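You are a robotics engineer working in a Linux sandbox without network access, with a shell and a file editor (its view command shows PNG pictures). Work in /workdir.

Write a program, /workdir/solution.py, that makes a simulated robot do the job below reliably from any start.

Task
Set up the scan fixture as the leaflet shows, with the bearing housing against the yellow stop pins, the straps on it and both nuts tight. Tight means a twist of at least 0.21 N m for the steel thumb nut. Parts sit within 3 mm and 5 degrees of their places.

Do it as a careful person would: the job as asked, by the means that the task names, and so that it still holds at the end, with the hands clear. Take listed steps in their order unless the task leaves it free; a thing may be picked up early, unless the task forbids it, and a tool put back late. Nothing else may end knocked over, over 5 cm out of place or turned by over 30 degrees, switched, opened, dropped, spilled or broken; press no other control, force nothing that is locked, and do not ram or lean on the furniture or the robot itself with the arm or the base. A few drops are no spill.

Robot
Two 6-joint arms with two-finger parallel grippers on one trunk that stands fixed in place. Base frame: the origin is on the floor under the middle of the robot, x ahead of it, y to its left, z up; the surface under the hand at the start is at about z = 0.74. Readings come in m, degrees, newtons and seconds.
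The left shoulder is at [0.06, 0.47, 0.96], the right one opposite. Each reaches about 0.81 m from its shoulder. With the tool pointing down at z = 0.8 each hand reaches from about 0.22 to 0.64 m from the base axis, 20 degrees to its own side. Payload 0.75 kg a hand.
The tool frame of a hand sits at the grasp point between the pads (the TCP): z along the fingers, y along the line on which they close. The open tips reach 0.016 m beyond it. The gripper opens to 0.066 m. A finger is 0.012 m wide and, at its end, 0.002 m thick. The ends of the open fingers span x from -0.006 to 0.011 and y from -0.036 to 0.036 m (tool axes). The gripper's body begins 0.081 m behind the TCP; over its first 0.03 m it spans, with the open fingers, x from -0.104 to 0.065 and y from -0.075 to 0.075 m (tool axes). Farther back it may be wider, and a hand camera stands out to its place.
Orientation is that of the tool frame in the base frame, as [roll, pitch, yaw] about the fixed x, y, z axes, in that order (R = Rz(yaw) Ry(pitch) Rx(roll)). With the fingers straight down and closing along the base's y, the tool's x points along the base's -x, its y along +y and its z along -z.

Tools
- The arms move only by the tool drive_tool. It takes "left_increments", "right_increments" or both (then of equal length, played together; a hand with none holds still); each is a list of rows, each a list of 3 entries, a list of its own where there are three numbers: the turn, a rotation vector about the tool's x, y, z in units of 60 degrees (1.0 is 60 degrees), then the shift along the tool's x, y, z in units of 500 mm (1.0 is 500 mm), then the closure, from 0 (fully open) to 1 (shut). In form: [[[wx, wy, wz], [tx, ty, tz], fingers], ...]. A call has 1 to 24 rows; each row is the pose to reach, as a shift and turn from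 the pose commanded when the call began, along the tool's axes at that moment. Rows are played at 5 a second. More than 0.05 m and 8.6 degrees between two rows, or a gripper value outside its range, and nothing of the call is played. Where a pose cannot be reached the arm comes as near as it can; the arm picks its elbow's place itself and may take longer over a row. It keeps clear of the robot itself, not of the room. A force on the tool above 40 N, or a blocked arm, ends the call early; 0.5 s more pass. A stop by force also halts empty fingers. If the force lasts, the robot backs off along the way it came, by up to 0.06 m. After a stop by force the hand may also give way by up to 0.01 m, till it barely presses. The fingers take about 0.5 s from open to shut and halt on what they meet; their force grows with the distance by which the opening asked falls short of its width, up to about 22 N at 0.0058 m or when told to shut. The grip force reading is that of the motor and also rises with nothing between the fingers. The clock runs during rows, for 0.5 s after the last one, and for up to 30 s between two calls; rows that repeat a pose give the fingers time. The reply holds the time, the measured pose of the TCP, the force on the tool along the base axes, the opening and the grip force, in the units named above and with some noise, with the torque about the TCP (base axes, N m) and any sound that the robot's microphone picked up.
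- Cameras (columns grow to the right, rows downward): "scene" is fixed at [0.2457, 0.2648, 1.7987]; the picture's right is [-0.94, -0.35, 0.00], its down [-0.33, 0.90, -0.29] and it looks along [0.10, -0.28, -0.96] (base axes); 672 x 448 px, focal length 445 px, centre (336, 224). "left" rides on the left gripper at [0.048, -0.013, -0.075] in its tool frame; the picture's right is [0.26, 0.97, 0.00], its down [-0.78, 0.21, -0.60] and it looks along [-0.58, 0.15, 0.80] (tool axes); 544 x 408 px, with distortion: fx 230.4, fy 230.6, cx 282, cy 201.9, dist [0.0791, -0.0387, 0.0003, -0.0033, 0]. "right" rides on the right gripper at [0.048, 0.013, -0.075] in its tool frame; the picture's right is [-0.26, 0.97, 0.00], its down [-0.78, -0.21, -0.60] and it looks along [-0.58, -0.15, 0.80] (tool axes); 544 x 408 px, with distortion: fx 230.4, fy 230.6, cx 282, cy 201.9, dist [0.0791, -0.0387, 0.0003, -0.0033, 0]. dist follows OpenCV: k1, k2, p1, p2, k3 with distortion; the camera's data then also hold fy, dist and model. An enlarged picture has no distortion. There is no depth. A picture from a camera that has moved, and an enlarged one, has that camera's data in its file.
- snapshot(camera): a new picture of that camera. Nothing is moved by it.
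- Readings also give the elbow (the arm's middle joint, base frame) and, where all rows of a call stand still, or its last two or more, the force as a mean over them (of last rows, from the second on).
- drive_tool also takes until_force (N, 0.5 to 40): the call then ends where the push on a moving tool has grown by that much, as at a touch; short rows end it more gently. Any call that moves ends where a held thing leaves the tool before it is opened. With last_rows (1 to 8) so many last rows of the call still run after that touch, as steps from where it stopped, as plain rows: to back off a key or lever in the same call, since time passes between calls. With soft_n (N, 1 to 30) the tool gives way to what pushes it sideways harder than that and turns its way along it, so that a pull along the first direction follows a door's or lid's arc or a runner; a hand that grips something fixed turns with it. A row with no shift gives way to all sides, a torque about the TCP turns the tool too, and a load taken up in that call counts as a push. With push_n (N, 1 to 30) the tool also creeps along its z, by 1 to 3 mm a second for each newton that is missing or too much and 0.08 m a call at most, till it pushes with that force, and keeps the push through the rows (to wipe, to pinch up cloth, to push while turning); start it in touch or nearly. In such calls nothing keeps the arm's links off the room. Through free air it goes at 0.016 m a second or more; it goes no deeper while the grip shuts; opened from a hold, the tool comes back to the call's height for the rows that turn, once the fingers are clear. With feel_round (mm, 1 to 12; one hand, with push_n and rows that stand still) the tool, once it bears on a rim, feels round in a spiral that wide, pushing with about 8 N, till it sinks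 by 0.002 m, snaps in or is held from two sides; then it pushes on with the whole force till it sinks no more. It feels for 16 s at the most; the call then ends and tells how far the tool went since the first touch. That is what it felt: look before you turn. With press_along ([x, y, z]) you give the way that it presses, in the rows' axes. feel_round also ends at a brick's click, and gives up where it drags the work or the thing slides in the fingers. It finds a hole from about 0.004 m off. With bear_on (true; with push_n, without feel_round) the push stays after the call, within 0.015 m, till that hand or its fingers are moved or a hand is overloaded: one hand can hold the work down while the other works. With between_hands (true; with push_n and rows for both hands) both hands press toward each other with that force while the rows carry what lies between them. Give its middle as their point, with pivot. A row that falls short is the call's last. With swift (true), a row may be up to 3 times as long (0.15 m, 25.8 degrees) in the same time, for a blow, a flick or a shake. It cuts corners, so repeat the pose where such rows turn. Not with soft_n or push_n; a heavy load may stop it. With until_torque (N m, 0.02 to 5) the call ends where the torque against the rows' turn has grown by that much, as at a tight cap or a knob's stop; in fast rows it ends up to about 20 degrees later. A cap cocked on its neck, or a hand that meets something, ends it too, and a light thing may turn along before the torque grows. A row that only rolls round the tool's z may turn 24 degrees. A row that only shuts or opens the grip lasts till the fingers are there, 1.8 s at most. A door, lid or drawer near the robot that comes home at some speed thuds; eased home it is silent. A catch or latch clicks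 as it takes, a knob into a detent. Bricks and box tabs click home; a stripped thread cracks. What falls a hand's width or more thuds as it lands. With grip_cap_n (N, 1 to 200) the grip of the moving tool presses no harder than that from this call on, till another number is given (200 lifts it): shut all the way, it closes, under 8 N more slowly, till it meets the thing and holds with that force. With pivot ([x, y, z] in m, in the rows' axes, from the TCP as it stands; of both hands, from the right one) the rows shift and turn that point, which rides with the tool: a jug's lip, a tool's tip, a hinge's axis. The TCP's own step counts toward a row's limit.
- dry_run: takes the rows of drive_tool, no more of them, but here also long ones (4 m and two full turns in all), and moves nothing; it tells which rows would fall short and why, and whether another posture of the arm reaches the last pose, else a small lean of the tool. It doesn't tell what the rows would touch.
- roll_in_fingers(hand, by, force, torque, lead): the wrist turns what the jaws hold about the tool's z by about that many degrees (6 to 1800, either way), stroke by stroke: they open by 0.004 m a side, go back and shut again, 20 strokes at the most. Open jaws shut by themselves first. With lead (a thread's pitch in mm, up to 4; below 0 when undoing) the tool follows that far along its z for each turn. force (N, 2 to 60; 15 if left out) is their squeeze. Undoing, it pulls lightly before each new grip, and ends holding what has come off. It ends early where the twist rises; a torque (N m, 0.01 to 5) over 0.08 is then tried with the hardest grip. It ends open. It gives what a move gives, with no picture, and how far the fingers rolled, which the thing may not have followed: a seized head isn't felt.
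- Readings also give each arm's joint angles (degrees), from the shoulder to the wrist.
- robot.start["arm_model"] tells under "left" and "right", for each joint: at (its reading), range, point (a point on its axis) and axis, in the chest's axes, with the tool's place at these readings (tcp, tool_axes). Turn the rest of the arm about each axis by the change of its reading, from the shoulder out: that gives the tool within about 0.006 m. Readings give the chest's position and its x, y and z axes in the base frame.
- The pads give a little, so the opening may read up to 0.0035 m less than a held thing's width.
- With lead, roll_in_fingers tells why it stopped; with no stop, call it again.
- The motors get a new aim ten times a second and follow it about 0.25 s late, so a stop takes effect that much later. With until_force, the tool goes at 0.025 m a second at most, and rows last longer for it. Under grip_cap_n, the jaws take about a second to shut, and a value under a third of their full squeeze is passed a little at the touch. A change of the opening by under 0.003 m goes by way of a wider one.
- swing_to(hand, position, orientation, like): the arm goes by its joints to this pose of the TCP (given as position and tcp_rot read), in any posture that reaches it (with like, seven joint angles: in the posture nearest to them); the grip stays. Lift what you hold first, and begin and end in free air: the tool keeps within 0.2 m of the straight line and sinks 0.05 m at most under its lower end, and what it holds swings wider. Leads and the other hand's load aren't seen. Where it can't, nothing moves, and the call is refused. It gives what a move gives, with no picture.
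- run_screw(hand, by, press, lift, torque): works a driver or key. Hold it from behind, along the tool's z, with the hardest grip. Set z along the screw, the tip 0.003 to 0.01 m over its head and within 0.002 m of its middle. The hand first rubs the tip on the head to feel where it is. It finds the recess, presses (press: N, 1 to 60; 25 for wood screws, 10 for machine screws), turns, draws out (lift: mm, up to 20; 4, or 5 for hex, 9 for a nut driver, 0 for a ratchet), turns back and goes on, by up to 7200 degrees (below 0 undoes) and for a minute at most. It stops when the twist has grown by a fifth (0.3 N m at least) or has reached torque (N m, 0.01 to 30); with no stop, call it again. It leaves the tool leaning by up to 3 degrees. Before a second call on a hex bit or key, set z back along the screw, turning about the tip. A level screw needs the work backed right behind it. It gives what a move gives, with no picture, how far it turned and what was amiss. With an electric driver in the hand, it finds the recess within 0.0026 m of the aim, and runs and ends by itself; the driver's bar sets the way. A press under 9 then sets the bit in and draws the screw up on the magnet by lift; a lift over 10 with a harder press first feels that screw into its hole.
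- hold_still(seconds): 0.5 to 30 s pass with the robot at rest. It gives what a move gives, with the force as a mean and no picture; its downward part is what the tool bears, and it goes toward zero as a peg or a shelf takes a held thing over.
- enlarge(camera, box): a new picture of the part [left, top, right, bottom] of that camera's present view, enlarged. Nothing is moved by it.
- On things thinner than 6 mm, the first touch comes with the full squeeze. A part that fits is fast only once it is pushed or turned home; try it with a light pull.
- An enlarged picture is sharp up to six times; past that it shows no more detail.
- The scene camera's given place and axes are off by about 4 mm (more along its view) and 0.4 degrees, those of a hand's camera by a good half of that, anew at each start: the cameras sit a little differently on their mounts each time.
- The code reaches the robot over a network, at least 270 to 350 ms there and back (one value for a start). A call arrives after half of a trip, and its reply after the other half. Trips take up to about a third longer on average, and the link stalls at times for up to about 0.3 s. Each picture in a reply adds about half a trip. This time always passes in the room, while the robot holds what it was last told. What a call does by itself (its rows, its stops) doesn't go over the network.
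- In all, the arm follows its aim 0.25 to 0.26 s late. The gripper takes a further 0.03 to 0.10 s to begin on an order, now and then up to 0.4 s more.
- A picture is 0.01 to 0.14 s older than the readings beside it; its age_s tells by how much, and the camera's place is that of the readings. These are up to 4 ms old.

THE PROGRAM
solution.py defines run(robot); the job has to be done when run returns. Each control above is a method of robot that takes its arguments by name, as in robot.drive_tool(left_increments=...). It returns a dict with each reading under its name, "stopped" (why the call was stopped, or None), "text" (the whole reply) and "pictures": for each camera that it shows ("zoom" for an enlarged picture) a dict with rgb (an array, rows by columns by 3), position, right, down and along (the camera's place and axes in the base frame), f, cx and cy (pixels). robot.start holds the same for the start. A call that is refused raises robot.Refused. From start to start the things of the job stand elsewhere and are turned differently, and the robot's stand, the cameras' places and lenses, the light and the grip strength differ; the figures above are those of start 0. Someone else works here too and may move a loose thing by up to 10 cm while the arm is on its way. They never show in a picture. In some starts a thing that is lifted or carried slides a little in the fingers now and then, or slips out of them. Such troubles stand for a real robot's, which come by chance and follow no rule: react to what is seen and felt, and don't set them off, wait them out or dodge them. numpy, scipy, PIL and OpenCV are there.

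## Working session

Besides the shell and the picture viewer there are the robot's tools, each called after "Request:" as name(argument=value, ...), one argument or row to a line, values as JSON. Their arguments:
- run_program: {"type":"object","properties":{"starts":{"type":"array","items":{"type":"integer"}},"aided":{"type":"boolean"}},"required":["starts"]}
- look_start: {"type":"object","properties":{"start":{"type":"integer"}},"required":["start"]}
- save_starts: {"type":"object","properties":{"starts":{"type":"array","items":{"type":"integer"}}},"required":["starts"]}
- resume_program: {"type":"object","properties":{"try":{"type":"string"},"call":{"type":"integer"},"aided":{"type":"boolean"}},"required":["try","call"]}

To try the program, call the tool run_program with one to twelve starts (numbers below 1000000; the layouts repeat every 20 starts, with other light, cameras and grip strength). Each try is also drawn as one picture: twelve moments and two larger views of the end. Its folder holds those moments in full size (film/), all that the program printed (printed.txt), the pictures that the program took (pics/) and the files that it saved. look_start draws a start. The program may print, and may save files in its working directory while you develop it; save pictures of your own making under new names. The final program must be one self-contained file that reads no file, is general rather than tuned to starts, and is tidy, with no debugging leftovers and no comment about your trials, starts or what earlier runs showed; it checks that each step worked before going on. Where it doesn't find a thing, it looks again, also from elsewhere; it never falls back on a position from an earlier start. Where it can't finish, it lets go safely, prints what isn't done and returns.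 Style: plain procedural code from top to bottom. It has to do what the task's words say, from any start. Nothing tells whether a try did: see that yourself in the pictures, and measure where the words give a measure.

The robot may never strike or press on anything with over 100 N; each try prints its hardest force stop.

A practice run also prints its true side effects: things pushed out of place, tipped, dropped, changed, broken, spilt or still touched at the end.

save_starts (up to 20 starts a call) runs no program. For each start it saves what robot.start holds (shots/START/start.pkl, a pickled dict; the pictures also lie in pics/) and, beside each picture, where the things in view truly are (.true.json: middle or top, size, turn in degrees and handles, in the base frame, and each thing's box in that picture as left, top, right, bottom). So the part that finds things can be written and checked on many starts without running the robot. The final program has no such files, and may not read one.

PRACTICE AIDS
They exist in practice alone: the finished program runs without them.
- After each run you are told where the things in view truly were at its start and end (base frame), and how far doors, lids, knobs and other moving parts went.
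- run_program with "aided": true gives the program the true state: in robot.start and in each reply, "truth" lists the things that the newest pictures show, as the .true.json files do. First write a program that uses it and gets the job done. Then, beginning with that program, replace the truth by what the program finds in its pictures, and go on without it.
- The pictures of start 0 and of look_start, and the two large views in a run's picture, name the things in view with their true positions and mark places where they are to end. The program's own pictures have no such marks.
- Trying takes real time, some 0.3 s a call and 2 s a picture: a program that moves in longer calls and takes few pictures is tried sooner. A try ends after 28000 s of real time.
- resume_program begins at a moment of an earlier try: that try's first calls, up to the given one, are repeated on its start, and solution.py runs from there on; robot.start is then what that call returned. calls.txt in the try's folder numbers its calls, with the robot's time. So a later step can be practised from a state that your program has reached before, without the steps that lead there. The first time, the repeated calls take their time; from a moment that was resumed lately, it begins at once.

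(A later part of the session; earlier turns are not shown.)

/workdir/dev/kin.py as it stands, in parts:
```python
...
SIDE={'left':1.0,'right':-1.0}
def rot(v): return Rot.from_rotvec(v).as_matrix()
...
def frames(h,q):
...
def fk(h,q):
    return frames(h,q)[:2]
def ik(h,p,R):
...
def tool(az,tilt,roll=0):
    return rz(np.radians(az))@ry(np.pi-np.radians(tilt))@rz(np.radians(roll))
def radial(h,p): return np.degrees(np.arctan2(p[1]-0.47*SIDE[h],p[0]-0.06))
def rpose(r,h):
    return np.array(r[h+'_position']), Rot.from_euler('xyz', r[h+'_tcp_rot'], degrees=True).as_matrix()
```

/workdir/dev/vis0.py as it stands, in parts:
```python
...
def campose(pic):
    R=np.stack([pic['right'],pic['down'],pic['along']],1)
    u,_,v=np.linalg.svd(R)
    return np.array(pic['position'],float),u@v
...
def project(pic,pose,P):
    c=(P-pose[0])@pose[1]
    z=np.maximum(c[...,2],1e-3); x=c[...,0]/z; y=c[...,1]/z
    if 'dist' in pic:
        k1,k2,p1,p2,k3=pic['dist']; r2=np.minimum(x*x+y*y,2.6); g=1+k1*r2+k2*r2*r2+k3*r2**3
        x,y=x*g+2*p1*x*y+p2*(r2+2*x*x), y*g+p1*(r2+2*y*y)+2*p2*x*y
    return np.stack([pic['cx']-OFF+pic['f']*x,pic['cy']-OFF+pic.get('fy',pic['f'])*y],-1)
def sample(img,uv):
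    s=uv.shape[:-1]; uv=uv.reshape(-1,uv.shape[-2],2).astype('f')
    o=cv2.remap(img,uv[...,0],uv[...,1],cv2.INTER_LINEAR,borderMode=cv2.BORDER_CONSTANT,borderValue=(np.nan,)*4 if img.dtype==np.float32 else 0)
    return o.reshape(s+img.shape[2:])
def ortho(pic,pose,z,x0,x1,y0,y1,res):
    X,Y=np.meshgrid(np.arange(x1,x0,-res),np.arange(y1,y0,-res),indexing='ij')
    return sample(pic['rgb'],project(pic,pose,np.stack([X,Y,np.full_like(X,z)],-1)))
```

View /tmp/a.png

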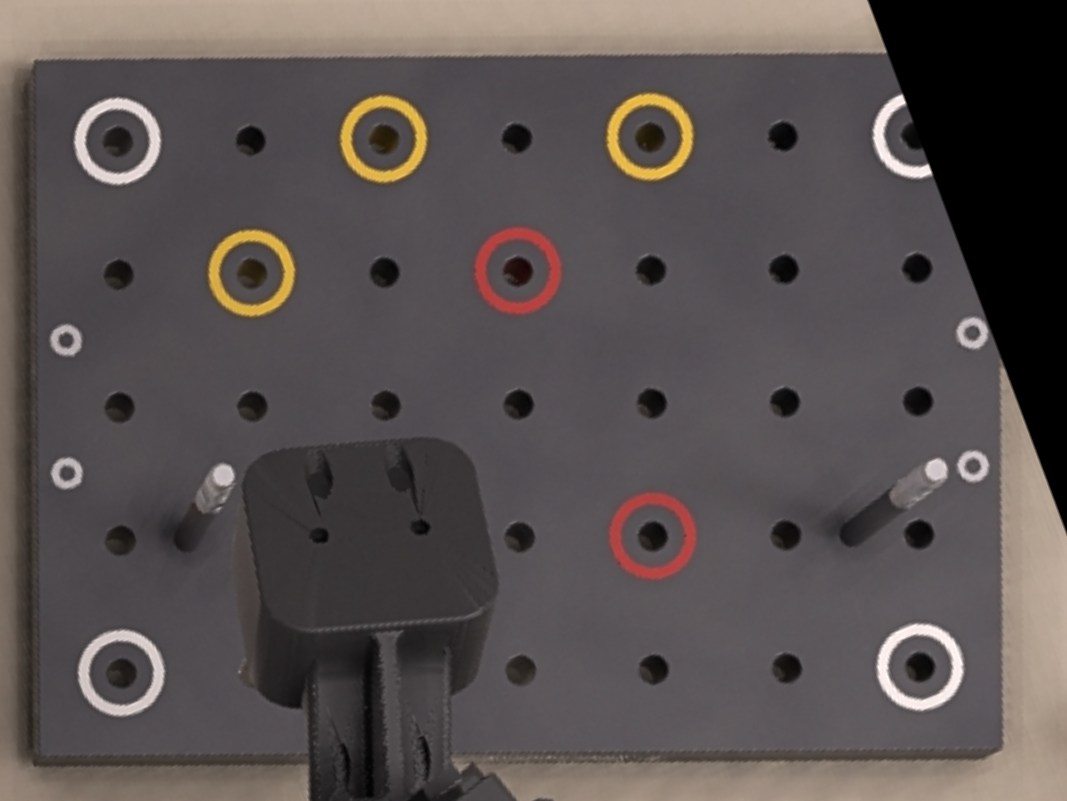

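```bash
cd /workdir; cat > dev/plate0.py <<'EOF'
from vis0 import *
PC=np.array([0.56,0,0.755])
RINGS={(-2,3):'w',(2,3):'w',(-2,-3):'w',(2,-3):'w',(2,1):'y',(2,-1):'y',(1,2):'y',(1,0):'r',(-1,1):'r',(-1,-1):'r'}
GRID=[(i,j) for i in range(-2,3) for j in range(-3,4) if (i,abs(j))!=(-1,2) or True]
HP=np.array([PC+[0.04*i,0.04*j,0] for i,j in GRID]); HC=np.array([RINGS.get(g,'h') for g in GRID])
def disc(n,r):
    y,x=np.mgrid[-n:n+1,-n:n+1]; return np.clip(r+0.5-np.hypot(x,y),0,1).astype('f')
def marks(pic,pose):
    res=0.001; x1,y1=0.73,0.21
    im=ortho(pic,pose,PC[2],0.39,x1,-0.21,y1,res).astype('f')
    v=np.log(im.max(2)+12)
    out=[]
    ring=disc(16,13)-disc(16,9.5)-0.6*disc(16,4.3); hole=-disc(9,4.3)
    for T,thr,kind in ((ring,0.55,'ring'),(hole,0.7,'h')):
        n=len(T)//2
        s=cv2.matchTemplate(v,T,cv2.TM_CCOEFF_NORMED)
        for a,b in np.argwhere((s>thr)&(s>=cv2.dilate(s,np.ones((15,15))))):
            P=np.array([x1-(a+n)*res,y1-(b+n)*res,PC[2]])
            if any(np.linalg.norm(P-o[0])<0.012 for o in out): continue
            patch=im[a:a+2*n+1,b:b+2*n+1]
            if v[a:a+2*n+1,b:b+2*n+1].std()<0.05: continue
            k=kind
            if kind=='ring':
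                m=(disc(16,12.3)-disc(16,10.2))>0.5; c=np.median(patch[m],0)+1
                k='w' if c[2]>0.7*c[0] else 'y' if c[1]>0.55*c[0] else 'r'
            out.append((P,k))
    return out
def moved(pose,x): return pose[0]+x[:3], rot(x[3:6])@pose[1]
def plate_coarse(pic,pose):
    m=marks(pic,pose)
    if len(m)<4: return None
    P=np.array([a for a,_ in m]); K=np.array([k for _,k in m])
    rays=P-pose[0]; rays/=np.linalg.norm(rays,axis=1,keepdims=True)
    cost=np.where(K[:,None]==HC[None],0,np.where(K[:,None]=='h',0.001,1))
    wt=np.where(K=='h',1,2.5)
    def hit(x):
        d=rays@rot(x[3:]).T; c=pose[0]+x[:3]
        return c+d*((PC[2]-c[2])/np.minimum(d[:,2],-0.02))[:,None]
    def match(x):
        D=np.linalg.norm(hit(x)[:,None]-HP[None],axis=2)+cost
        return D.argmin(1),D.min(1)
    best=(0,None)
    for i,j in np.argwhere((K[:,None]==HC[None])&(K[:,None]!='h')):
        t=HP[j]-pose[0]; t/=np.linalg.norm(t); w=np.cross(rays[i],t)
        if np.linalg.norm(w)>0.25: continue
        c=[np.r_[0,0,0,Rot.from_matrix(rot(t*a)@rot(w)).as_rotvec()] for a in np.radians(np.arange(-9,10,1.5))]
        x=max(c,key=lambda x:(wt*np.exp(-(match(x)[1]/0.008)**2)).sum())
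        for tol in (0.012,0.008,0.004):
            k,d=match(x); ok=d<tol
            x=least_squares(lambda x:np.r_[(hit(x)-HP[k])[ok,:2].ravel()/0.001,x[:3]/0.01,x[3:]/0.08],x,loss='soft_l1',max_nfev=8).x
        sc=(wt*np.exp(-(match(x)[1]/0.003)**2)).sum()
        if sc>best[0]: best=(sc,x)
    if best[0]<6: return None
    return moved(pose,best[1])
ANG=np.linspace(0,2*np.pi,24,endpoint=False); CIR=np.stack([np.cos(ANG),np.sin(ANG),0*ANG],1)
def plate_edges(rad):
    P=[];N=[];S=[];G=[]
    for p,k in zip(HP,HC):
        for r,s,g in ([(rad[0],1,0)] if k=='h' else [(rad[0],1,0),(rad[1],1,1),(rad[2],-1,2)]):
            P.append(p+r*CIR); N.append(CIR); S+= [s]*len(CIR); G+=[g]*len(CIR)
    return np.vstack(P),np.vstack(N),np.array(S),np.array(G)
def plate_fine(pic,pose,rad=(0.0043,0.0095,0.013),dbg=False):
    v=cv2.GaussianBlur(pic['rgb'].astype('f'),(0,0),0.6).max(2)
    P,N,S,G=plate_edges(rad); T=np.cross([0,0,1],N); dr=np.zeros(3)
    for reach in (0.002,0.0012,0.001):
        Q=P+N*dr[G][:,None]
        uv=project(pic,pose,Q); t=project(pic,pose,Q+T*1e-4)-uv; o=project(pic,pose,Q+N*reach)-uv
        n=np.stack([t[:,1],-t[:,0]],1); n/=np.linalg.norm(n,axis=1,keepdims=True)+1e-12
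        span=(n*o).sum(1); n*=np.sign(span)[:,None]; span=np.maximum(abs(span),1.5)
        k=np.linspace(-1,1,17)
        prof=sample(v,uv[:,None]+n[:,None]*(span[:,None]*k)[...,None])
        g=np.nan_to_num((prof[:,2:]-prof[:,:-2])*S[:,None]); i=g.argmax(1); a=np.arange(len(g)); ii=np.clip(i,1,13)
        con=np.nan_to_num(S*(prof[:,-2:].mean(1)-prof[:,:2].mean(1))/(prof.mean(1)+10))
        ok=(i==ii)&(con>0.2)
        w=np.maximum(g-0.5*g.max(1,keepdims=True),0)+1e-9
        e=uv+n*(span*(w@k[1:-1])/w.sum(1))[:,None]
        if ok.sum()<40: return None
        def f(x): return ((project(pic,moved(pose,x),P[ok]+N[ok]*x[6:][G[ok]][:,None])-e[ok])*n[ok]).sum(1)
        r=least_squares(f,np.r_[np.zeros(6),dr],loss='cauchy',f_scale=0.3,x_scale=[.001]*3+[.01]*3+[.001]*3,max_nfev=15)
        pose=moved(pose,r.x); dr=r.x[6:]
    res=f(np.r_[np.zeros(6),dr])
    cov=np.linalg.inv(r.jac.T@r.jac+np.eye(9)*1e-3)*0.3**2
    return pose,(abs(res)<0.6).sum(),np.median(abs(res)),dr,np.sqrt(np.diag(cov))
EOF
cat > /tmp/t.py <<'EOF'
import sys,time; sys.path.insert(0,'dev')
from plate0 import *
np.set_printoptions(precision=2,suppress=True,linewidth=170)
out={}
for s in (6,8,12):
    log=pickle.load(open(f'runs/005_start{s}/log.pkl','rb')); out[s]=[]
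    for e in log:
        if e['kind']!='pic': continue
        pic=e['pic']; p0=campose(pic); t=time.time()
        p1=plate_coarse(pic,p0)
        r=plate_fine(pic,p1) if p1 else None
        if r is None:
            if s==8: print(e['h'],'fail',p1 is None)
            continue
        p=r[0]
        if s==8 or e['h']=='scene': print(e['h'][0],(p[0]-p0[0])*1000,np.degrees(Rot.from_matrix(p[1]@p0[1].T).as_rotvec()),r[1],'%.2f'%r[2],r[3]*1000,r[4][:3].max().round(5),np.degrees(r[4][3:6].max()).round(2),'%.1fs'%(time.time()-t))
        if e['h']!='scene': out[s].append(dict(h=e['h'],read=p0,true=p,n=r[1],sd=r[4],r=e['r']))
pickle.dump(out,open('/tmp/cal.pkl','wb'))
EOF
python3 /tmp/t.py
```

```text
s [-2.9  -3.48  8.55] [ 0.25 -0.5  -0.2 ] 1034 0.16 [ 0.01 -0.33  0.25] 0.00288 0.15 0.3s
s [-8.09 -1.73 -0.44] [-0.44 -0.52 -0.25] 1067 0.14 [-0.59 -0.95  0.63] 0.00252 0.14 0.3s
l [3.94 3.66 0.31] [-0.31  1.54 -1.37] 1025 0.14 [-0.41 -0.56  0.17] 0.00024 0.04 0.2s
l [4.46 4.04 0.29] [-0.23  1.55 -1.49] 1136 0.12 [-0.32 -0.26  0.06] 0.00018 0.03 0.2s
l [4.21 3.59 0.34] [-0.33  1.53 -1.55] 1006 0.13 [-0.22 -0.03 -0.05] 0.00016 0.04 0.2s
l [ 4.58  4.08 -0.31] [-0.24  1.65 -1.55] 1105 0.14 [-0.2  -0.08 -0.02] 0.00012 0.03 0.1s
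l [4.03 3.67 0.34] [-0.39  1.37 -1.56] 672 0.15 [-0.03  0.11 -0.14] 0.00015 0.04 0.1s
l [ 4.4   3.91 -0.05] [-0.34  1.52 -1.65] 820 0.17 [-0.01  0.1  -0.1 ] 0.00012 0.03 0.1s
l [ 4.49  4.07 -0.55] [ 0.13  1.21 -1.58] 1039 0.17 [-0.02  0.06 -0.14] 8e-05 0.03 0.1s
l [ 4.34  4.21 -1.19] [ 0.49  0.8  -1.3 ] 1054 0.17 [-0.09  0.11 -0.12] 9e-05 0.03 0.1s
l [ 4.94  4.04 -1.53] [ 0.59  0.85 -1.37] 463 0.14 [-0.03  0.16 -0.14] 0.0002 0.06 0.1s
l [ 5.38  4.35 -1.37] [ 1.02  1.03 -0.82] 382 0.15 [-0.04  0.15 -0.14] 0.00035 0.13 0.1s
l [ 5.56  3.8  -1.48] [ 0.58  1.12 -1.38] 303 0.13 [-0.05  0.15 -0.12] 0.00041 0.11 0.1s
l [ 4.1   3.9  -1.54] [ 0.16  1.11 -1.5 ] 551 0.14 [-0.    0.17 -0.16] 0.00015 0.05 0.1s
l [ 4.33  3.54 -1.85] [-0.08  0.82 -1.7 ] 631 0.13 [ 0.02  0.16 -0.17] 0.00013 0.04 0.1s
l [ 3.47  3.11 -1.11] [-0.45  1.16 -1.62] 622 0.15 [-0.27 -0.14 -0.  ] 0.00027 0.05 0.2s
l [ 3.32  2.64 -2.22] [-0.64  0.79 -1.61] 297 0.16 [-0.07 -0.02 -0.11] 0.00046 0.07 0.1s
l [ 3.53  2.75 -1.54] [-0.46  1.24 -1.38] 893 0.18 [-0.28 -1.02  0.19] 0.00031 0.04 0.2s
l [ 3.34  4.06 -2.12] [ 0.5   0.73 -1.08] 595 0.21 [-0.19 -0.77  0.02] 0.00041 0.06 0.2s
l [4.54 4.37 0.68] [ 0.33  1.32 -1.38] 952 0.14 [-0.31 -0.53  0.08] 0.00016 0.03 0.2s
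l [4.92 4.25 0.87] [ 0.04  1.54 -1.58] 740 0.14 [-0.2  -0.04 -0.11] 0.00016 0.03 0.1s
l [ 4.02  3.85 -0.08] [-0.34  1.5  -1.53] 1027 0.14 [-0.23  0.02 -0.03] 0.00013 0.03 0.2s
l [ 4.27  4.03 -0.86] [ 0.29  1.01 -1.44] 1076 0.18 [-0.05  0.1  -0.13] 8e-05 0.03 0.2s
l [ 4.54  4.31 -0.93] [ 0.31  0.98 -1.46] 1088 0.16 [-0.04  0.11 -0.14] 9e-05 0.03 0.2s
l [ 4.34  3.99 -0.87] [ 0.32  1.03 -1.44] 1093 0.16 [-0.04  0.11 -0.14] 8e-05 0.03 0.1s
r [ 6.6  -5.35 -1.51] [-1.56  0.34  2.63] 978 0.16 [-0.55 -1.47  0.59] 0.00025 0.04 0.2s
r [ 7.15 -4.93 -2.42] [-1.72  0.04  2.49] 1061 0.13 [-0.51 -1.01  0.43] 0.00018 0.03 0.2s
r [ 6.71 -4.9  -2.33] [-1.66  0.18  2.44] 965 0.16 [-0.39 -0.49  0.22] 0.00016 0.04 0.2s
r [ 8.39 -2.96 -1.82] [-1.55  0.18  2.44] 1057 0.17 [-0.38 -0.61  0.26] 0.00014 0.04 0.2s
r [ 4.06 -4.99 -2.79] [-1.75  0.28  2.43] 602 0.18 [-0.21 -0.04 -0.01] 0.00016 0.04 0.1s
r [ 6.76 -4.96 -2.21] [-1.63  0.3   2.39] 709 0.19 [-0.21 -0.33  0.08] 0.00015 0.04 0.1s
r [ 7.32 -5.21 -3.34] [-2.12 -0.29  2.33] 933 0.21 [-0.21 -0.26  0.06] 0.0001 0.03 0.1s
r [ 7.12 -4.95 -4.48] [-2.54 -0.71  2.21] 986 0.20 [-0.23 -0.17  0.05] 0.0001 0.03 0.2s
r [ 7.44 -4.66 -4.58] [-2.68 -0.77  1.89] 491 0.16 [-0.19  0.02  0.  ] 0.00023 0.07 0.1s
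r [ 6.78 -5.72 -4.94] [-3.16 -0.67  1.41] 381 0.17 [-0.19  0.04 -0.02] 0.0004 0.15 0.1s
r [ 7.01 -4.56 -4.51] [-2.64 -0.53  1.94] 427 0.15 [-0.2   0.02 -0.04] 0.00023 0.06 0.1s
r [ 6.61 -4.94 -3.13] [-2.35  0.1   2.23] 470 0.16 [-0.13 -0.03 -0.06] 0.0002 0.06 0.1s
r [ 7.17 -3.87 -3.66] [-2.01 -0.31  2.38] 598 0.19 [-0.17 -0.05 -0.02] 0.00016 0.05 0.1s
r [ 6.77 -3.73 -1.32] [-1.48  0.36  2.58] 617 0.25 [-0.43 -1.29  0.38] 0.00027 0.05 0.2s
r [ 6.67 -3.08 -1.89] [-1.23  0.19  2.63] 288 0.28 [-0.23 -0.62  0.25] 0.00054 0.07 0.1s
r [ 6.41 -3.86 -1.56] [-1.31  0.41  2.76] 959 0.25 [-0.15 -2.34  0.63] 0.00035 0.04 0.2s
r [ 5.68 -5.47 -3.44] [-2.44 -0.38  2.39] 605 0.23 [-0.08 -1.26  0.48] 0.00041 0.06 0.2s
r [ 6.45 -6.18 -4.15] [-2.28 -0.37  2.37] 910 0.16 [-0.47 -1.24  0.39] 0.00016 0.03 0.2s
r [ 8.77 -4.97 -3.35] [-1.79 -0.27  2.44] 813 0.16 [-0.41 -0.42  0.17] 0.00015 0.02 0.1s
r [ 6.67 -4.96 -2.15] [-1.62  0.21  2.46] 1001 0.16 [-0.37 -0.43  0.16] 0.00014 0.03 0.2s
r [ 7.05 -4.94 -3.68] [-2.34 -0.47  2.34] 1005 0.21 [-0.21 -0.22  0.05] 9e-05 0.03 0.2s
r [ 7.14 -4.92 -3.84] [-2.34 -0.46  2.33] 998 0.21 [-0.2  -0.18  0.04] 0.0001 0.03 0.2s
r [ 7.18 -4.99 -3.54] [-2.36 -0.5   2.28] 1036 0.19 [-0.2  -0.18  0.05] 9e-05 0.03 0.2s
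s [-5.98  3.36 -3.8 ] [-0.25 -0.3  -0.24] 1141 0.16 [-0.65 -0.52  0.31] 0.00255 0.13 0.3s
```

```bash
cd /workdir; cat > /tmp/t2.py <<'EOF'
import sys,time; sys.path.insert(0,'dev')
from plate0 import *
np.set_printoptions(precision=2,suppress=True,linewidth=190)
cal=pickle.load(open('/tmp/cal.pkl','rb'))
def grav(h,q):
    P,R,pts,ax=frames(h,q)
    E,W=pts[2],pts[3]; H=W+R@np.array([-0.015,0,0.085])
    ms=[(0.8,(pts[0]+E)/2,1),(0.85,(E+W)/2,2),(0.85,H,5)]
    return np.array([sum(m*9.81*np.cross(c-pts[j],[0,0,-1])@ax[j] for m,c,k in ms if k>=j) for j in range(6)])
for s in cal:
  for h in SIDE:
    D=[e for e in cal[s] if e['h']==h and e['n']>450]
    # mount from readings
    M=[];Mp=[]
    for e in D:
        p,R=rpose(e['r'],h); M.append(R.T@e['read'][1]); Mp.append(R.T@(e['read'][0]-p))
    M=Rot.from_matrix(M).mean().as_matrix(); Mp=np.mean(Mp,0)
    for e in D:
        R=e['read'][1]@M.T; p=e['read'][0]-R@Mp; e['q']=ik(h,p,R)[0]; e['g']=grav(h,e['q'])
    def res(x,mode):
        o=[]
        for e in D:
            q=e['q']+np.radians(x[:6])+np.radians(np.r_[0,x[15:20]])*e['g']*(mode>=1)
            p,R=fk(h,q); c=p+R@(Mp+x[6:9]/1000)+x[12:15]/1000; C=R@rot(np.radians(x[9:12]))@M
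            o.append(np.r_[(c-e['true'][0])*1000,np.degrees(Rot.from_matrix(C@e['true'][1].T).as_rotvec())*4])
        return np.array(o)
    pr=np.array([3]*6+[2]*3+[.3]*3+[10]*3+[3]*5)/0.2
    for mode in (0,1):
        r=least_squares(lambda x:np.r_[res(x,mode).ravel(),x/pr],np.zeros(20))
        R_=res(r.x,mode); R_[:,3:]/=4
        print(s,h,mode,'rms',R_.std(0),'off',r.x[:6],'cam',r.x[6:12],'t',r.x[12:15],'sag',r.x[15:]if mode else '')
    if s==8 and h=='right':
        for e,rr in zip(D,R_): print(np.degrees(e['q']).round(0),e['g'],rr)
log=pickle.load(open('runs/005_start8/log.pkl','rb'))
for e in log:
    if e['kind']=='move' and e['h']=='left':
        p,R=rpose(e['r'],'left'); qc=ik('left',e['p'],e['R'])[0]; q=ik('left',p,R)[0]
        print(e['tag'],np.degrees(qc).round(1),np.degrees(q-qc),(p-e['p'])*1000,e['r']['left_ft_force'])
EOF
python3 /tmp/t2.py
```

```text
6 left 0 rms [0.22 0.21 0.17 0.04 0.05 0.03] off [-0.08  0.19  0.01  0.11  2.64 -2.91] cam [ 1.59 -2.11 -5.04 -0.14 -0.01  0.06] t [10.51 -0.22 -1.02] sag 
6 left 1 rms [0.22 0.2  0.17 0.04 0.05 0.02] off [-0.08  0.14 -0.02  0.1   2.62 -2.91] cam [ 1.69 -2.1  -5.18 -0.13  0.06  0.06] t [10.48 -0.25 -1.37] sag [ 0.    0.01 -0.36 -0.06  0.35]
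6 right 0 rms [0.16 0.17 0.5  0.05 0.04 0.04] off [-0.27 -0.19  0.16  0.98 -0.68  0.6 ] cam [ 0.74 -0.75 -1.12 -0.14 -0.1   0.02] t [ 1.35 -0.13 -0.83] sag 
6 right 1 rms [0.17 0.17 0.5  0.04 0.04 0.04] off [-0.27 -0.01  0.07  0.99 -0.71  0.6 ] cam [ 0.62 -0.74 -1.   -0.14 -0.17  0.02] t [ 1.39 -0.16 -0.04] sag [-0.01  0.04  0.4  -0.04  0.18]
8 left 0 rms [0.19 0.16 0.44 0.05 0.05 0.03] off [-0.15 -0.24  0.27  0.89  0.92 -1.83] cam [ 0.32 -1.05 -0.18  0.34  0.01  0.04] t [ 7.01  1.77 -1.9 ] sag 
8 left 1 rms [0.19 0.16 0.43 0.05 0.05 0.03] off [-0.15 -0.38  0.33  0.9   1.02 -1.82] cam [ 0.17 -1.04 -0.21  0.33 -0.04  0.04] t [ 7.11  1.77 -2.43] sag [ 0.01 -0.01  0.37 -0.01  0.42]
8 right 0 rms [0.21 0.24 0.5  0.06 0.06 0.05] off [ 0.11  0.15  0.34 -0.97  0.89 -2.17] cam [ 0.22 -1.7   0.83  0.27 -0.15  0.01] t [6.73 1.04 0.66] sag 
8 right 1 rms [0.23 0.22 0.47 0.06 0.06 0.05] off [ 0.11 -0.5   0.96 -0.98  1.13 -2.18] cam [ 0.44 -1.72  0.35  0.26 -0.    0.01] t [ 6.54  0.93 -2.2 ] sag [ 0.06 -0.24 -0.74  0.12 -0.04]
[38. 21. 95.  0. 66.  0.] [ 0.    6.83  3.5  -0.    0.11  0.  ] [ 0.01 -0.2   0.02 -0.01 -0.07  0.07]
[46. 36. 68.  0. 77.  0.] [ 0.    8.39  3.73 -0.    0.11  0.  ] [ 0.4  -0.18  0.49  0.07  0.01  0.04]
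[40. 45. 57.  0. 80. -0.] [ 0.    9.02  3.78 -0.    0.11  0.  ] [ 0.24 -0.19  0.13 -0.02  0.05  0.04]
[ 40.  45.  56.   0.  80. -40.] [ 0.    9.    3.76 -0.08  0.08  0.  ] [ 0.27 -0.11 -0.04  0.06 -0.01  0.02]
[40. 45. 57. -0. 79. 40.] [ 0.    8.98  3.75  0.08  0.08 -0.  ] [ 0.31 -0.55 -0.25 -0.04  0.08  0.06]
[37. 54. 42. -0. 83.  0.] [0.   9.59 3.88 0.   0.14 0.  ] [-0.16 -0.04 -0.4  -0.14 -0.05 -0.03]
[43. 53. 46.  0. 66.  0.] [ 0.    9.68  4.01 -0.    0.31  0.  ] [-0.09  0.21 -0.03 -0.02 -0.   -0.04]
[43. 40. 71.  0. 37. -0.] [ 0.    8.9   3.98 -0.    0.48  0.  ] [ 0.01  0.28  0.53  0.04  0.06 -0.04]
[42. 53. 47.  0. 42. -0.] [ 0.    9.92  4.23 -0.    0.54  0.  ] [-0.17  0.21 -0.05  0.    0.01 -0.06]
[32. 53. 48.  0. 53.  0.] [ 0.    9.78  4.09 -0.    0.42  0.  ] [-0.47  0.06 -0.82 -0.1  -0.17 -0.07]
[ 29.  53.  49.  14.  54. -29.] [ 0.    9.74  4.07 -0.18  0.38  0.  ] [-0.37  0.2  -0.41  0.03  0.03 -0.  ]
[ 22.  36.  71.   6.  67. -34.] [ 0.    8.42  3.77 -0.13  0.18  0.  ] [ 0.05 -0.19 -0.97 -0.01 -0.02  0.01]
[ 21.  17. 106.   7.  51. -37.] [ 0.    6.36  3.33 -0.11  0.18  0.  ] [-0.15 -0.23 -0.3  -0.03 -0.01  0.06]
[ 36.   7. 128.   0.  11.  -1.] [ 0.    5.15  3.13 -0.    0.49 -0.  ] [-0.25  0.41  0.07  0.05  0.13  0.1 ]
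[58. 45. 62. -7. 68. 44.] [ 0.    8.97  3.76  0.16  0.16 -0.  ] [0.09 0.11 0.85 0.07 0.   0.01]
[56. 52. 47.  0. 82.  0.] [ 0.    9.44  3.81  0.    0.1  -0.  ] [-0.22  0.28  0.96  0.1   0.04 -0.01]
[40. 46. 57. -0. 80.  0.] [ 0.    9.07  3.75  0.    0.1  -0.  ] [ 0.27 -0.13 -0.04 -0.04  0.05  0.04]
[43. 46. 60. -0. 51.  0.] [0.   9.31 3.99 0.   0.39 0.  ] [ 0.13 -0.    0.09  0.03  0.03 -0.05]
[43. 46. 60.  0. 51.  0.] [ 0.    9.31  3.99 -0.    0.39  0.  ] [ 0.05 -0.02  0.24  0.04  0.02 -0.04]
[43. 46. 59.  0. 51.  0.] [ 0.    9.33  4.01 -0.    0.39  0.  ] [ 0.04  0.07 -0.08  0.04  0.03 -0.01]
12 left 0 rms [0.12 0.16 0.29 0.03 0.03 0.02] off [ 0.84  0.12  0.03 -2.49 -0.13 -0.26] cam [ 0.62  0.39  0.11 -0.15  0.13 -0.01] t [ 1.98 -0.76 -1.57] sag 
12 left 1 rms [0.12 0.15 0.28 0.03 0.03 0.02] off [ 0.85 -0.15  0.23 -2.5   0.02 -0.25] cam [ 0.6   0.39 -0.27 -0.15  0.17 -0.01] t [ 2.   -0.71 -2.95] sag [ 0.02 -0.07 -0.09 -0.11  0.83]
12 right 0 rms [0.2  0.18 0.35 0.06 0.05 0.03] off [ 0.68  0.27 -0.34 -2.1  -1.74 -5.02] cam [ 2.85  1.37 -4.    0.13  0.2  -0.06] t [-5.49  0.7  -1.13] sag 
12 right 1 rms [0.2  0.15 0.29 0.06 0.05 0.03] off [ 0.7  -0.26  0.25 -2.1  -1.41 -5.01] cam [ 2.72  1.37 -4.51  0.13  0.2  -0.06] t [-5.5   0.51 -3.61] sag [ 0.05 -0.21  0.18 -0.03  0.11]
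swing [ 11.8 -20.3 122.3  -0.   78.   11.8] [ 0.19  1.03 -0.2   0.23  0.24  0.04] [ 0.4 -1.7 -3.4] [4.8, -1.8, 2.1]
 [38.5 20.3 93.6  0.  66.2 -0. ] [-0.05  0.16  1.54  0.02 -0.4   0.7 ] [-5.7  4.9 -8.5] [-7.0, 5.5, -1.9]
 [45.8 35.9 67.3  0.  76.8 -0. ] [-0.25  0.36  1.46  0.1  -0.52  0.01] [ -2.5   5.3 -10.6] [-7.5, 8.8, -1.0]
 [39.8 44.1 56.3  0.  79.6  0. ] [ 0.05  0.63  1.07  0.2  -0.4  -0.18] [ -4.1   1.9 -11.5] [-10.9, 7.9, -0.4]
 [ 39.8  44.1  56.3   0.   79.6 -40. ] [0.05 0.84 0.64 0.17 0.35 0.24] [ -4.8   2.6 -11.2] [-9.8, 7.7, -0.9]
 [39.8 44.1 56.3  0.  79.6 40. ] [ 0.04  0.93  0.44  0.07  0.12 -0.48] [ -3.3   2.  -11.1] [-4.1, 3.5, -1.0]
 [36.7 53.4 40.7 -0.  82.9 -0. ] [ 0.38  0.29  1.52 -0.01 -0.3   0.45] [ -6.6   0.2 -11. ] [-13.4, 9.4, -0.7]
 [43.1 50.7 45.8 -0.  65.5 -0. ] [-0.09  1.97  0.76  0.   -0.03 -0.02] [ -3.9   4.9 -26.2] [13.8, -12.2, -1.1]
 [43.1 37.9 70.9 -0.  36.2 -0. ] [-0.03  2.08  0.09 -0.13  0.53  0.39] [ -2.9   3.6 -24.4] [9.3, -8.3, -2.8]
 [42.1 52.9 44.8  0.  42.3 -0. ] [ 0.19  0.38  1.76  0.39 -0.14 -0.37] [ -6.8   1.8 -17.3] [-12.9, 10.4, 1.1]
 [ 46.9  53.4  45.7 -25.5  42.5  37.7] [-0.24  0.39  1.87 -0.31 -0.66  0.49] [ -1.6   5.8 -16.8] [-7.1, 8.8, -0.1]
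 [36.9 52.6 45.4 -0.  42.   0. ] [0.06 1.1  0.22 0.08 0.58 0.12] [ -3.5   1.4 -16.3] [-11.6, 7.6, -0.5]
 [32.  50.9 48.1  0.  53.  -0. ] [ 0.17  2.47  0.47 -0.11 -0.45  0.04] [ -4.8   1.1 -30.9] [14.0, -8.8, -2.6]
 [ 28.6  51.3  47.9  14.3  53.7 -29.2] [ 0.29  1.51  1.5  -0.02 -0.54 -0.12] [ -7.6   0.7 -26.5] [-2.3, 0.8, -2.1]
 [ 22.2  34.2  70.9   5.8  66.5 -33.9] [ 0.22  2.1   0.19 -0.1  -0.36  0.44] [ -2.8  -0.7 -20.5] [10.6, -5.0, -1.1]
 [ 12.6  37.7  70.4  16.4  58.5 -51.9] [ 0.18  0.71  0.86 -0.35  0.08  0.34] [ -5.9   0.5 -12.2] [-10.6, 2.8, 0.8]
 [ 21.   15.9 105.4   6.9  50.5 -36.5] [-0.34  1.43  0.23  0.14  0.08 -0.32] [ -2.7   3.3 -11.7] [7.7, -2.0, -1.6]
 [ 36.3   6.2 127.8   0.   11.   -0. ] [-0.45  1.12  0.18  1.38  0.51 -1.62] [ -2.1   4.4 -10.2] [6.5, -2.9, -2.8]
 [58.1 44.4 60.4 -7.2 68.  44.6] [-0.06  0.34  1.68 -0.11 -0.45  0.26] [ -3.1   6.6 -12.3] [-5.6, 12.1, -0.2]
 [55.8 51.3 46.6 -0.  82.1  0. ] [ 0.49  0.61  1.   -0.29 -0.    0.38] [ -6.2   2.3 -11.1] [-9.1, 12.0, -0.1]
 [39.8 44.1 56.3  0.  79.6  0. ] [ 0.06  2.22 -0.06 -0.1   0.14  0.08] [ -3.    2.2 -20.8] [11.4, -9.8, -0.4]
small [43.1 44.8 58.7 -0.  51.5  0. ] [-0.34  1.3  -0.08  0.06  0.78  0.08] [ -0.6   5.4 -14.8] [-0.3, 0.8, 0.6]
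small [42.9 45.1 58.   0.1 51.8 -0.2] [-0.2   0.87  0.74  0.04  0.39  0.14] [ -2.9   5.5 -14.9] [-8.8, 6.4, 0.3]
small [42.8 45.5 57.4  0.2 52.1 -0.4] [-0.05  0.84  0.66  0.    0.49  0.2 ] [ -3.9   4.3 -14.3] [-9.7, 9.6, 0.4]
small [42.6 45.9 56.6  0.2 52.5 -0.5] [ 0.09  0.83  0.66 -0.02  0.51  0.25] [ -4.9   3.2 -14.2] [-9.5, 8.4, 0.5]
small [42.5 46.3 55.9  0.3 52.8 -0.7] [ 0.2   0.53  1.31 -0.15 -0.14  0.33] [ -5.7   2.8 -14.2] [-10.3, 8.3, 0.2]
small [42.6 45.9 56.6  0.2 52.5 -0.5] [ 0.03  0.96  0.47 -0.02  0.17  0.01] [ -3.2   2.5 -13.9] [0.4, -0.1, 0.9]
small [42.8 45.5 57.4  0.2 52.1 -0.4] [-0.08  1.31 -0.07 -0.08  0.25 -0.05] [ -1.1   2.5 -14.4] [5.6, -4.7, 1.0]
small [42.9 45.1 58.   0.1 51.8 -0.2] [-0.22  1.67  0.03 -0.01  0.2  -0.23] [ -0.8   4.1 -18.8] [7.2, -6.0, 0.6]
small [43.1 44.8 58.7 -0.  51.5  0. ] [-0.34  2.02  0.27 -0.04  0.11 -0.13] [ -0.9   6.1 -24. ] [10.5, -8.7, -1.6]
small [43.2 44.4 59.4 -0.1 51.2  0.2] [-0.34  2.29  0.18 -0.04  0.12 -0.14] [ -1.    6.2 -26.4] [11.0, -9.4, -1.1]
small [43.4 44.1 60.1 -0.2 50.9  0.4] [-0.41  2.47 -0.1   0.01  0.23 -0.22] [ -0.1   6.2 -26.6] [11.1, -9.8, -2.6]
small [43.1 44.8 58.7 -0.  51.5  0. ] [-0.12  1.75  1.15 -0.1   0.    0.01] [ -4.8   6.7 -26.5] [-3.1, 2.8, -2.5]
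small [42.9 44.4 59.3  0.1 51.2 -0.2] [ 0.03  2.03  0.52 -0.19  0.15  0.21] [ -4.4   4.3 -25.7] [4.5, -5.2, -1.5]
small [42.8 44.1 60.   0.2 50.9 -0.4] [ 0.21  2.32  0.05 -0.23  0.23  0.31] [ -4.6   2.  -25.9] [10.9, -10.5, -1.0]
small [42.6 43.8 60.6  0.3 50.6 -0.6] [ 0.36  2.22  0.22 -0.27  0.05  0.37] [ -5.7   0.9 -25.7] [10.9, -10.5, -1.5]
small [42.4 43.5 61.2  0.3 50.4 -0.8] [ 0.39  2.32 -0.1  -0.29  0.27  0.41] [ -5.4   0.3 -25. ] [10.3, -11.3, -2.6]
small [42.6 43.8 60.6  0.3 50.6 -0.6] [ 0.22  1.98  0.53 -0.2  -0.01  0.21] [ -5.4   2.4 -24.9] [3.3, -3.3, -2.2]
small [42.8 44.1 60.   0.2 50.9 -0.4] [ 0.07  1.61  1.16 -0.11 -0.18  0.01] [ -5.7   4.7 -24.8] [-1.4, 1.4, -2.5]
small [42.9 44.4 59.3  0.1 51.2 -0.2] [-0.1   1.32  1.15 -0.07 -0.07 -0.08] [ -4.3   5.8 -21.7] [-6.1, 5.5, -1.0]
small [43.1 44.8 58.7 -0.  51.5  0. ] [-0.25  0.98  1.16 -0.04 -0.04 -0.15] [ -2.9   6.6 -18.2] [-7.4, 7.6, -1.9]
small [43.2 45.1 58.1 -0.1 51.8  0.2] [-0.37  0.57  1.19 -0.02 -0.15 -0.17] [ -1.3   6.9 -13.7] [-8.2, 10.1, -0.4]
small [43.4 45.5 57.4 -0.2 52.1  0.4] [-0.3   0.62  1.06 -0.05  0.03 -0.08] [ -1.8   6.4 -13.7] [-8.8, 8.8, 0.1]
small [43.1 44.8 58.7 -0.  51.5  0. ] [ 0.01  1.3   0.06 -0.29  0.24  0.25] [ -1.7   2.6 -15. ] [5.0, -5.2, 0.4]
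small [43.1 44.7 58.5 -0.  51.8  0. ] [-0.02  1.39  0.36 -0.15 -0.14  0.13] [ -1.9   2.7 -17.3] [5.2, -4.8, 0.0]
small [43.1 44.5 58.4 -0.  52.1 -0. ] [-0.    1.58  0.38 -0.16 -0.06  0.16] [ -2.5   3.  -19.7] [3.6, -2.0, -0.4]
small [43.1 44.4 58.2 -0.  52.4  0. ] [-0.    1.62  0.7  -0.16 -0.22  0.16] [ -3.2   3.6 -22. ] [-0.6, 1.3, -1.9]
small [43.1 44.3 58.  -0.  52.7 -0. ] [-0.01  1.69  0.87 -0.15 -0.07  0.15] [ -4.1   4.6 -24.1] [-2.8, 1.6, -1.3]
small [43.1 44.4 58.2 -0.  52.4  0. ] [-0.02  1.55  0.73 -0.15  0.13  0.14] [ -3.9   4.5 -21.8] [-1.0, 1.0, 0.0]
small [43.1 44.5 58.4 -0.  52.1 -0. ] [ 0.01  1.59  0.27 -0.17  0.14  0.17] [ -2.7   3.  -19.4] [2.2, -2.7, -0.1]
small [43.1 44.7 58.5 -0.  51.8  0. ] [ 0.01  1.42  0.32 -0.17 -0.04  0.18] [ -2.3   2.6 -17.6] [6.8, -6.2, 0.9]
small [43.1 44.8 58.7 -0.  51.5  0. ] [-0.01  1.27  0.19 -0.16  0.13  0.15] [ -2.    2.6 -15.4] [3.3, -4.0, 0.8]
small [43.1 44.9 58.9 -0.  51.2 -0. ] [ 0.01  1.22  0.13 -0.17  0.16  0.17] [ -1.9   2.3 -14.4] [4.6, -4.8, 1.3]
small [43.1 45.  59.1 -0.  50.9  0. ] [-0.    1.06  0.23 -0.16  0.01  0.17] [ -1.7   2.2 -13.1] [4.3, -4.3, 1.3]
small [43.1 44.8 58.7 -0.  51.5  0. ] [ 0.03  1.22  0.7  -0.18 -0.12  0.2 ] [ -3.3   3.3 -17.7] [0.1, 0.6, -1.1]
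 [ 11.8 -20.3 122.3  -0.   78.   11.8] [-0.04  0.61  0.33  0.04 -0.24 -0.25] [-0.3  0.1 -4.3] [5.3, -2.4, 1.6]
```

```bash
cd /workdir; cat > dev/e2.py <<'EOF'
import pickle, time
def run(robot):
    log=[]; st={'r':robot.start}; cmd={}
    def call(name, **kw):
        r=getattr(robot,name)(**kw)
        if r.get('stopped'): print(name,r['stopped'])
        if 'left_position' in r: st['r']=r
        return r
    def play(qs,tag='',g=0,hands=SIDE,**kw):
        a={}
        for h in hands:
            p0,R0=cmd[h]; rows=[]
            for q in qs:
                p,R=fk(h,q)
                rows.append([list(np.degrees(Rot.from_matrix(R0.T@R).as_rotvec())/60),list(R0.T@(p-p0)/0.5),g])
            a[h+'_increments']=rows; cmd[h]=(p,R)
        r=call('drive_tool',**a,**kw); st['q']=qs[-1]
        log.append(dict(kind='move',q=qs[-1],r=r,tag=tag))
    def ramp(q,n,hold=0,**kw):
        q0=st['q']; play([q0+(q-q0)*k/n for k in range(1,n+1)]+[q]*hold,**kw)
    for h in SIDE:
        p=np.array([0.3,0.42*SIDE[h],1.0]); R=tool(0,0)
        r=call('swing_to',hand=h,position=list(p),orientation=[180,0,180]); cmd[h]=(p,R)
    st['q']=ik('right',p,R)[0]
    p=np.array([0.66,-0.25,0.88]); q0=ik('right',p,tool(radial('right',p),25))[0]
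    ramp(q0,20,2,tag='go')
    D=np.radians(1)
    for k in list(range(1,16))+list(range(14,-16,-1))+list(range(-14,6)):
        ramp(q0+k*0.15*D,1,tag='step')
    r=call('hold_still',seconds=5); log.append(dict(kind='move',q=st['q'],r=r,tag='wait'))
    rng=np.random.default_rng(0)
    for n,hold in ((1,0),(3,1),(8,1)):
        for s in (1,1,1,-1,-1,-1,-1,-1,1,1,1):
            ramp(st['q']+s*D*np.array([1,1.3,1.3,1.3,1.3,1.3])*rng.uniform(0.7,1.2,6),n,hold,tag=f'ramp{n}')
        ramp(q0,3,tag='go')
    A=np.array([0.7,1.5,1.5,1,1,1])*D
    for n,per in ((12,2),(20,4),(22,2)):
        for rep in range(6):
            q=q0+rng.uniform(-1,1,6)*D
            ramp(q,2,tag='go')
            w=[(1 if (k//(per//2))%2 else -1)*(1-k/n) for k in range(n)]
            play([q+A*x for x in w]+[q,q],tag=f'dith{n}_{per}')
    # gripper shape
    ramp(ik('right',np.array([0.3,-0.42,1.0]),tool(0,0))[0],20,tag='go')
    h='right'
    for az,tilt,roll,g in ((40,0,0,0),(40,0,45,0),(40,0,90,0),(40,0,135,0),(40,0,-45,0.7),(40,0,-90,0.7),(40,45,0,0.7),(40,80,0,0.7),(40,80,90,0.7),(40,80,-90,0.7),(40,80,170,0.7)):
        p=np.array([0.45,-0.1,0.9 if tilt<40 else 0.98]); q=ik(h,p,tool(az,tilt,roll))[0]
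        n=int(np.degrees(abs(q-st['q']).max())/3.5)+2
        if n>22: ramp((q+st['q'])/2,min(22,n//2+1),hands=[h],g=g,tag='shape'); n=min(22,n//2+1)
        ramp(q,n,2,hands=[h],g=g,tag='shape')
        c=robot.start['pictures']['scene']; P=p-tool(az,tilt,roll)[:,2]*0.085-c['position']; d=P@c['along']
        u=c['cx']+c['f']*(P@c['right'])/d; v=c['cy']+c['f']*(P@c['down'])/d; w=c['f']*0.14/d
        try:
            r=call('enlarge',camera='scene',box=[max(0,u-1.5*w),max(0,v-w),min(672,u+1.5*w),min(448,v+w)])
            log.append(dict(kind='pic',pic=r['pictures']['zoom'],r=st['r']))
        except robot.Refused as e: print(e)
    pickle.dump(log,open('log.pkl','wb'))
EOF
cat dev/kin.py dev/e2.py > solution.py
```

```text
(no output)
```

Request:
run_program(
  starts=[17,6],
)

```text
start 17: the program crashed; ended at 153 s after 107 calls; force stops 0; side effects: none; picture: runs/006_start17/film.png
truly, at the start (base frame, m): red standoff middle [0.446, 0.326, 0.769], turned -99.0 degrees; rest button middle [0.397, 0.333, 0.762], turned -99.0 degrees; yellow stop pin middle [0.469, -0.193, 0.781], turned -99.0 degrees; red standoff middle [0.439, 0.278, 0.769], turned -99.0 degrees; rest button middle [0.389, 0.286, 0.762], turned -99.0 degrees; yellow stop pin middle [0.462, -0.241, 0.781], turned -99.0 degrees; red standoff middle [0.431, 0.231, 0.769], turned -99.0 degrees; rest button middle [0.382, 0.238, 0.762], turned -99.0 degrees; yellow stop pin middle [0.454, -0.288, 0.781], turned -99.0 degrees; white target post middle [0.42, -0.186, 0.774], turned -99.0 degrees; white target post middle [0.412, -0.233, 0.774], turned -99.0 degrees; white target post middle [0.405, -0.281, 0.774], turned -99.0 degrees; white target post middle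 [0.398, -0.328, 0.774], turned -99.0 degrees; bearing housing middle [0.573, 0.309, 0.76], turned -81.0 degrees; clamp sleeve middle [0.55, -0.249, 0.762], turned -111.0 degrees; green clamp strap middle [0.638, -0.235, 0.745], turned -94.0 degrees
truly, at the end (base frame, m): red standoff middle [0.446, 0.326, 0.769], turned -99.0 degrees; rest button middle [0.397, 0.333, 0.762], turned -99.0 degrees; yellow stop pin middle [0.469, -0.193, 0.781], turned -99.0 degrees; red standoff middle [0.439, 0.278, 0.769], turned -99.0 degrees; rest button middle [0.389, 0.286, 0.762], turned -99.0 degrees; yellow stop pin middle [0.462, -0.241, 0.781], turned -99.0 degrees; red standoff middle [0.431, 0.231, 0.769], turned -99.0 degrees; rest button middle [0.382, 0.238, 0.762], turned -99.0 degrees; yellow stop pin middle [0.454, -0.288, 0.781], turned -99.0 degrees; white target post middle [0.42, -0.186, 0.774], turned -99.0 degrees; white target post middle [0.412, -0.233, 0.774], turned -99.0 degrees; white target post middle [0.405, -0.281, 0.774], turned -99.0 degrees; white target post middle [0.398, -0.328, 0.774], turned -99.0 degrees; bearing housing middle [0.573, 0.309, 0.76], turned -81.0 degrees; clamp sleeve middle [0.55, -0.249, 0.762], turned -111.0 degrees; green clamp strap middle [0.638, -0.235, 0.745], turned -94.0 degrees
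Traceback (most recent call last):
  File "solution.py", line 77, in run
    play([q+A*x for x in w]+[q,q],tag=f'dith{n}_{per}')
    ~~~~^^^^^^^^^^^^^^^^^^^^^^^^^^^^^^^^^^^^^^^^^^^^^^^
  File "solution.py", line 52, in play
    r=call('drive_tool',**a,**kw); st['q']=qs[-1]
  File "solution.py", line 40, in call
    r=getattr(robot,name)(**kw)
Refused: row 2 steps farther than a row can; nothing moved

start 6: the program crashed; ended at 151 s after 107 calls; force stops 0; side effects: none; picture: runs/006_start6/film.png
truly, at the start (base frame, m): red standoff middle [0.459, 0.324, 0.769], turned -58.0 degrees; rest button middle [0.417, 0.298, 0.762], turned -58.0 degrees; yellow stop pin middle [0.444, -0.223, 0.781], turned -76.0 degrees; red standoff middle [0.484, 0.284, 0.769], turned -58.0 degrees; rest button middle [0.442, 0.257, 0.762], turned -58.0 degrees; yellow stop pin middle [0.455, -0.27, 0.781], turned -76.0 degrees; red standoff middle [0.51, 0.243, 0.769], turned -58.0 degrees; rest button middle [0.467, 0.216, 0.762], turned -58.0 degrees; yellow stop pin middle [0.467, -0.316, 0.781], turned -76.0 degrees; white target post middle [0.395, -0.235, 0.774], turned -76.0 degrees; white target post middle [0.407, -0.282, 0.774], turned -76.0 degrees; white target post middle [0.418, -0.328, 0.774], turned -76.0 degrees; white target post middle [0.43, -0.375, 0.774], turned -76.0 degrees; bearing housing middle [0.643, 0.239, 0.76], turned -88.0 degrees; clamp sleeve middle [0.606, -0.183, 0.762], turned -97.0 degrees; green clamp strap middle [0.676, -0.212, 0.745], turned -112.0 degrees
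truly, at the end (base frame, m): red standoff middle [0.459, 0.324, 0.769], turned -58.0 degrees; rest button middle [0.417, 0.298, 0.762], turned -58.0 degrees; yellow stop pin middle [0.444, -0.223, 0.781], turned -76.0 degrees; red standoff middle [0.484, 0.284, 0.769], turned -58.0 degrees; rest button middle [0.442, 0.257, 0.762], turned -58.0 degrees; yellow stop pin middle [0.455, -0.27, 0.781], turned -76.0 degrees; red standoff middle [0.51, 0.243, 0.769], turned -58.0 degrees; rest button middle [0.467, 0.216, 0.762], turned -58.0 degrees; yellow stop pin middle [0.467, -0.316, 0.781], turned -76.0 degrees; white target post middle [0.395, -0.235, 0.774], turned -76.0 degrees; white target post middle [0.407, -0.282, 0.774], turned -76.0 degrees; white target post middle [0.418, -0.328, 0.774], turned -76.0 degrees; white target post middle [0.43, -0.375, 0.774], turned -76.0 degrees; bearing housing middle [0.643, 0.239, 0.76], turned -88.0 degrees; clamp sleeve middle [0.606, -0.183, 0.762], turned -97.0 degrees; green clamp strap middle [0.676, -0.212, 0.745], turned -112.0 degrees
Traceback (most recent call last):
  File "solution.py", line 77, in run
    play([q+A*x for x in w]+[q,q],tag=f'dith{n}_{per}')
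    ~~~~^^^^^^^^^^^^^^^^^^^^^^^^^^^^^^^^^^^^^^^^^^^^^^^
  File "solution.py", line 52, in play
    r=call('drive_tool',**a,**kw); st['q']=qs[-1]
  File "solution.py", line 40, in call
    r=getattr(robot,name)(**kw)
Refused: row 2 steps farther than a row can; nothing moved
```

```bash
cd /workdir; python3 - <<'EOF'
s=open('dev/e2.py').read()
s=s.replace("def run(robot):\n    log=[]; st","log=[]\ndef run(robot):\n    try: main(robot)\n    finally: pickle.dump(log,open('log.pkl','wb'))\ndef main(robot):\n    st")
s=s.replace("A=np.array([0.7,1.5,1.5,1,1,1])*D","A=np.array([0.7,1.6,-1.8,1,1,1])*D")
open('dev/e2.py','w').write(s)
EOF
cat dev/kin.py dev/e2.py > solution.py
```

```text
(no output)
```

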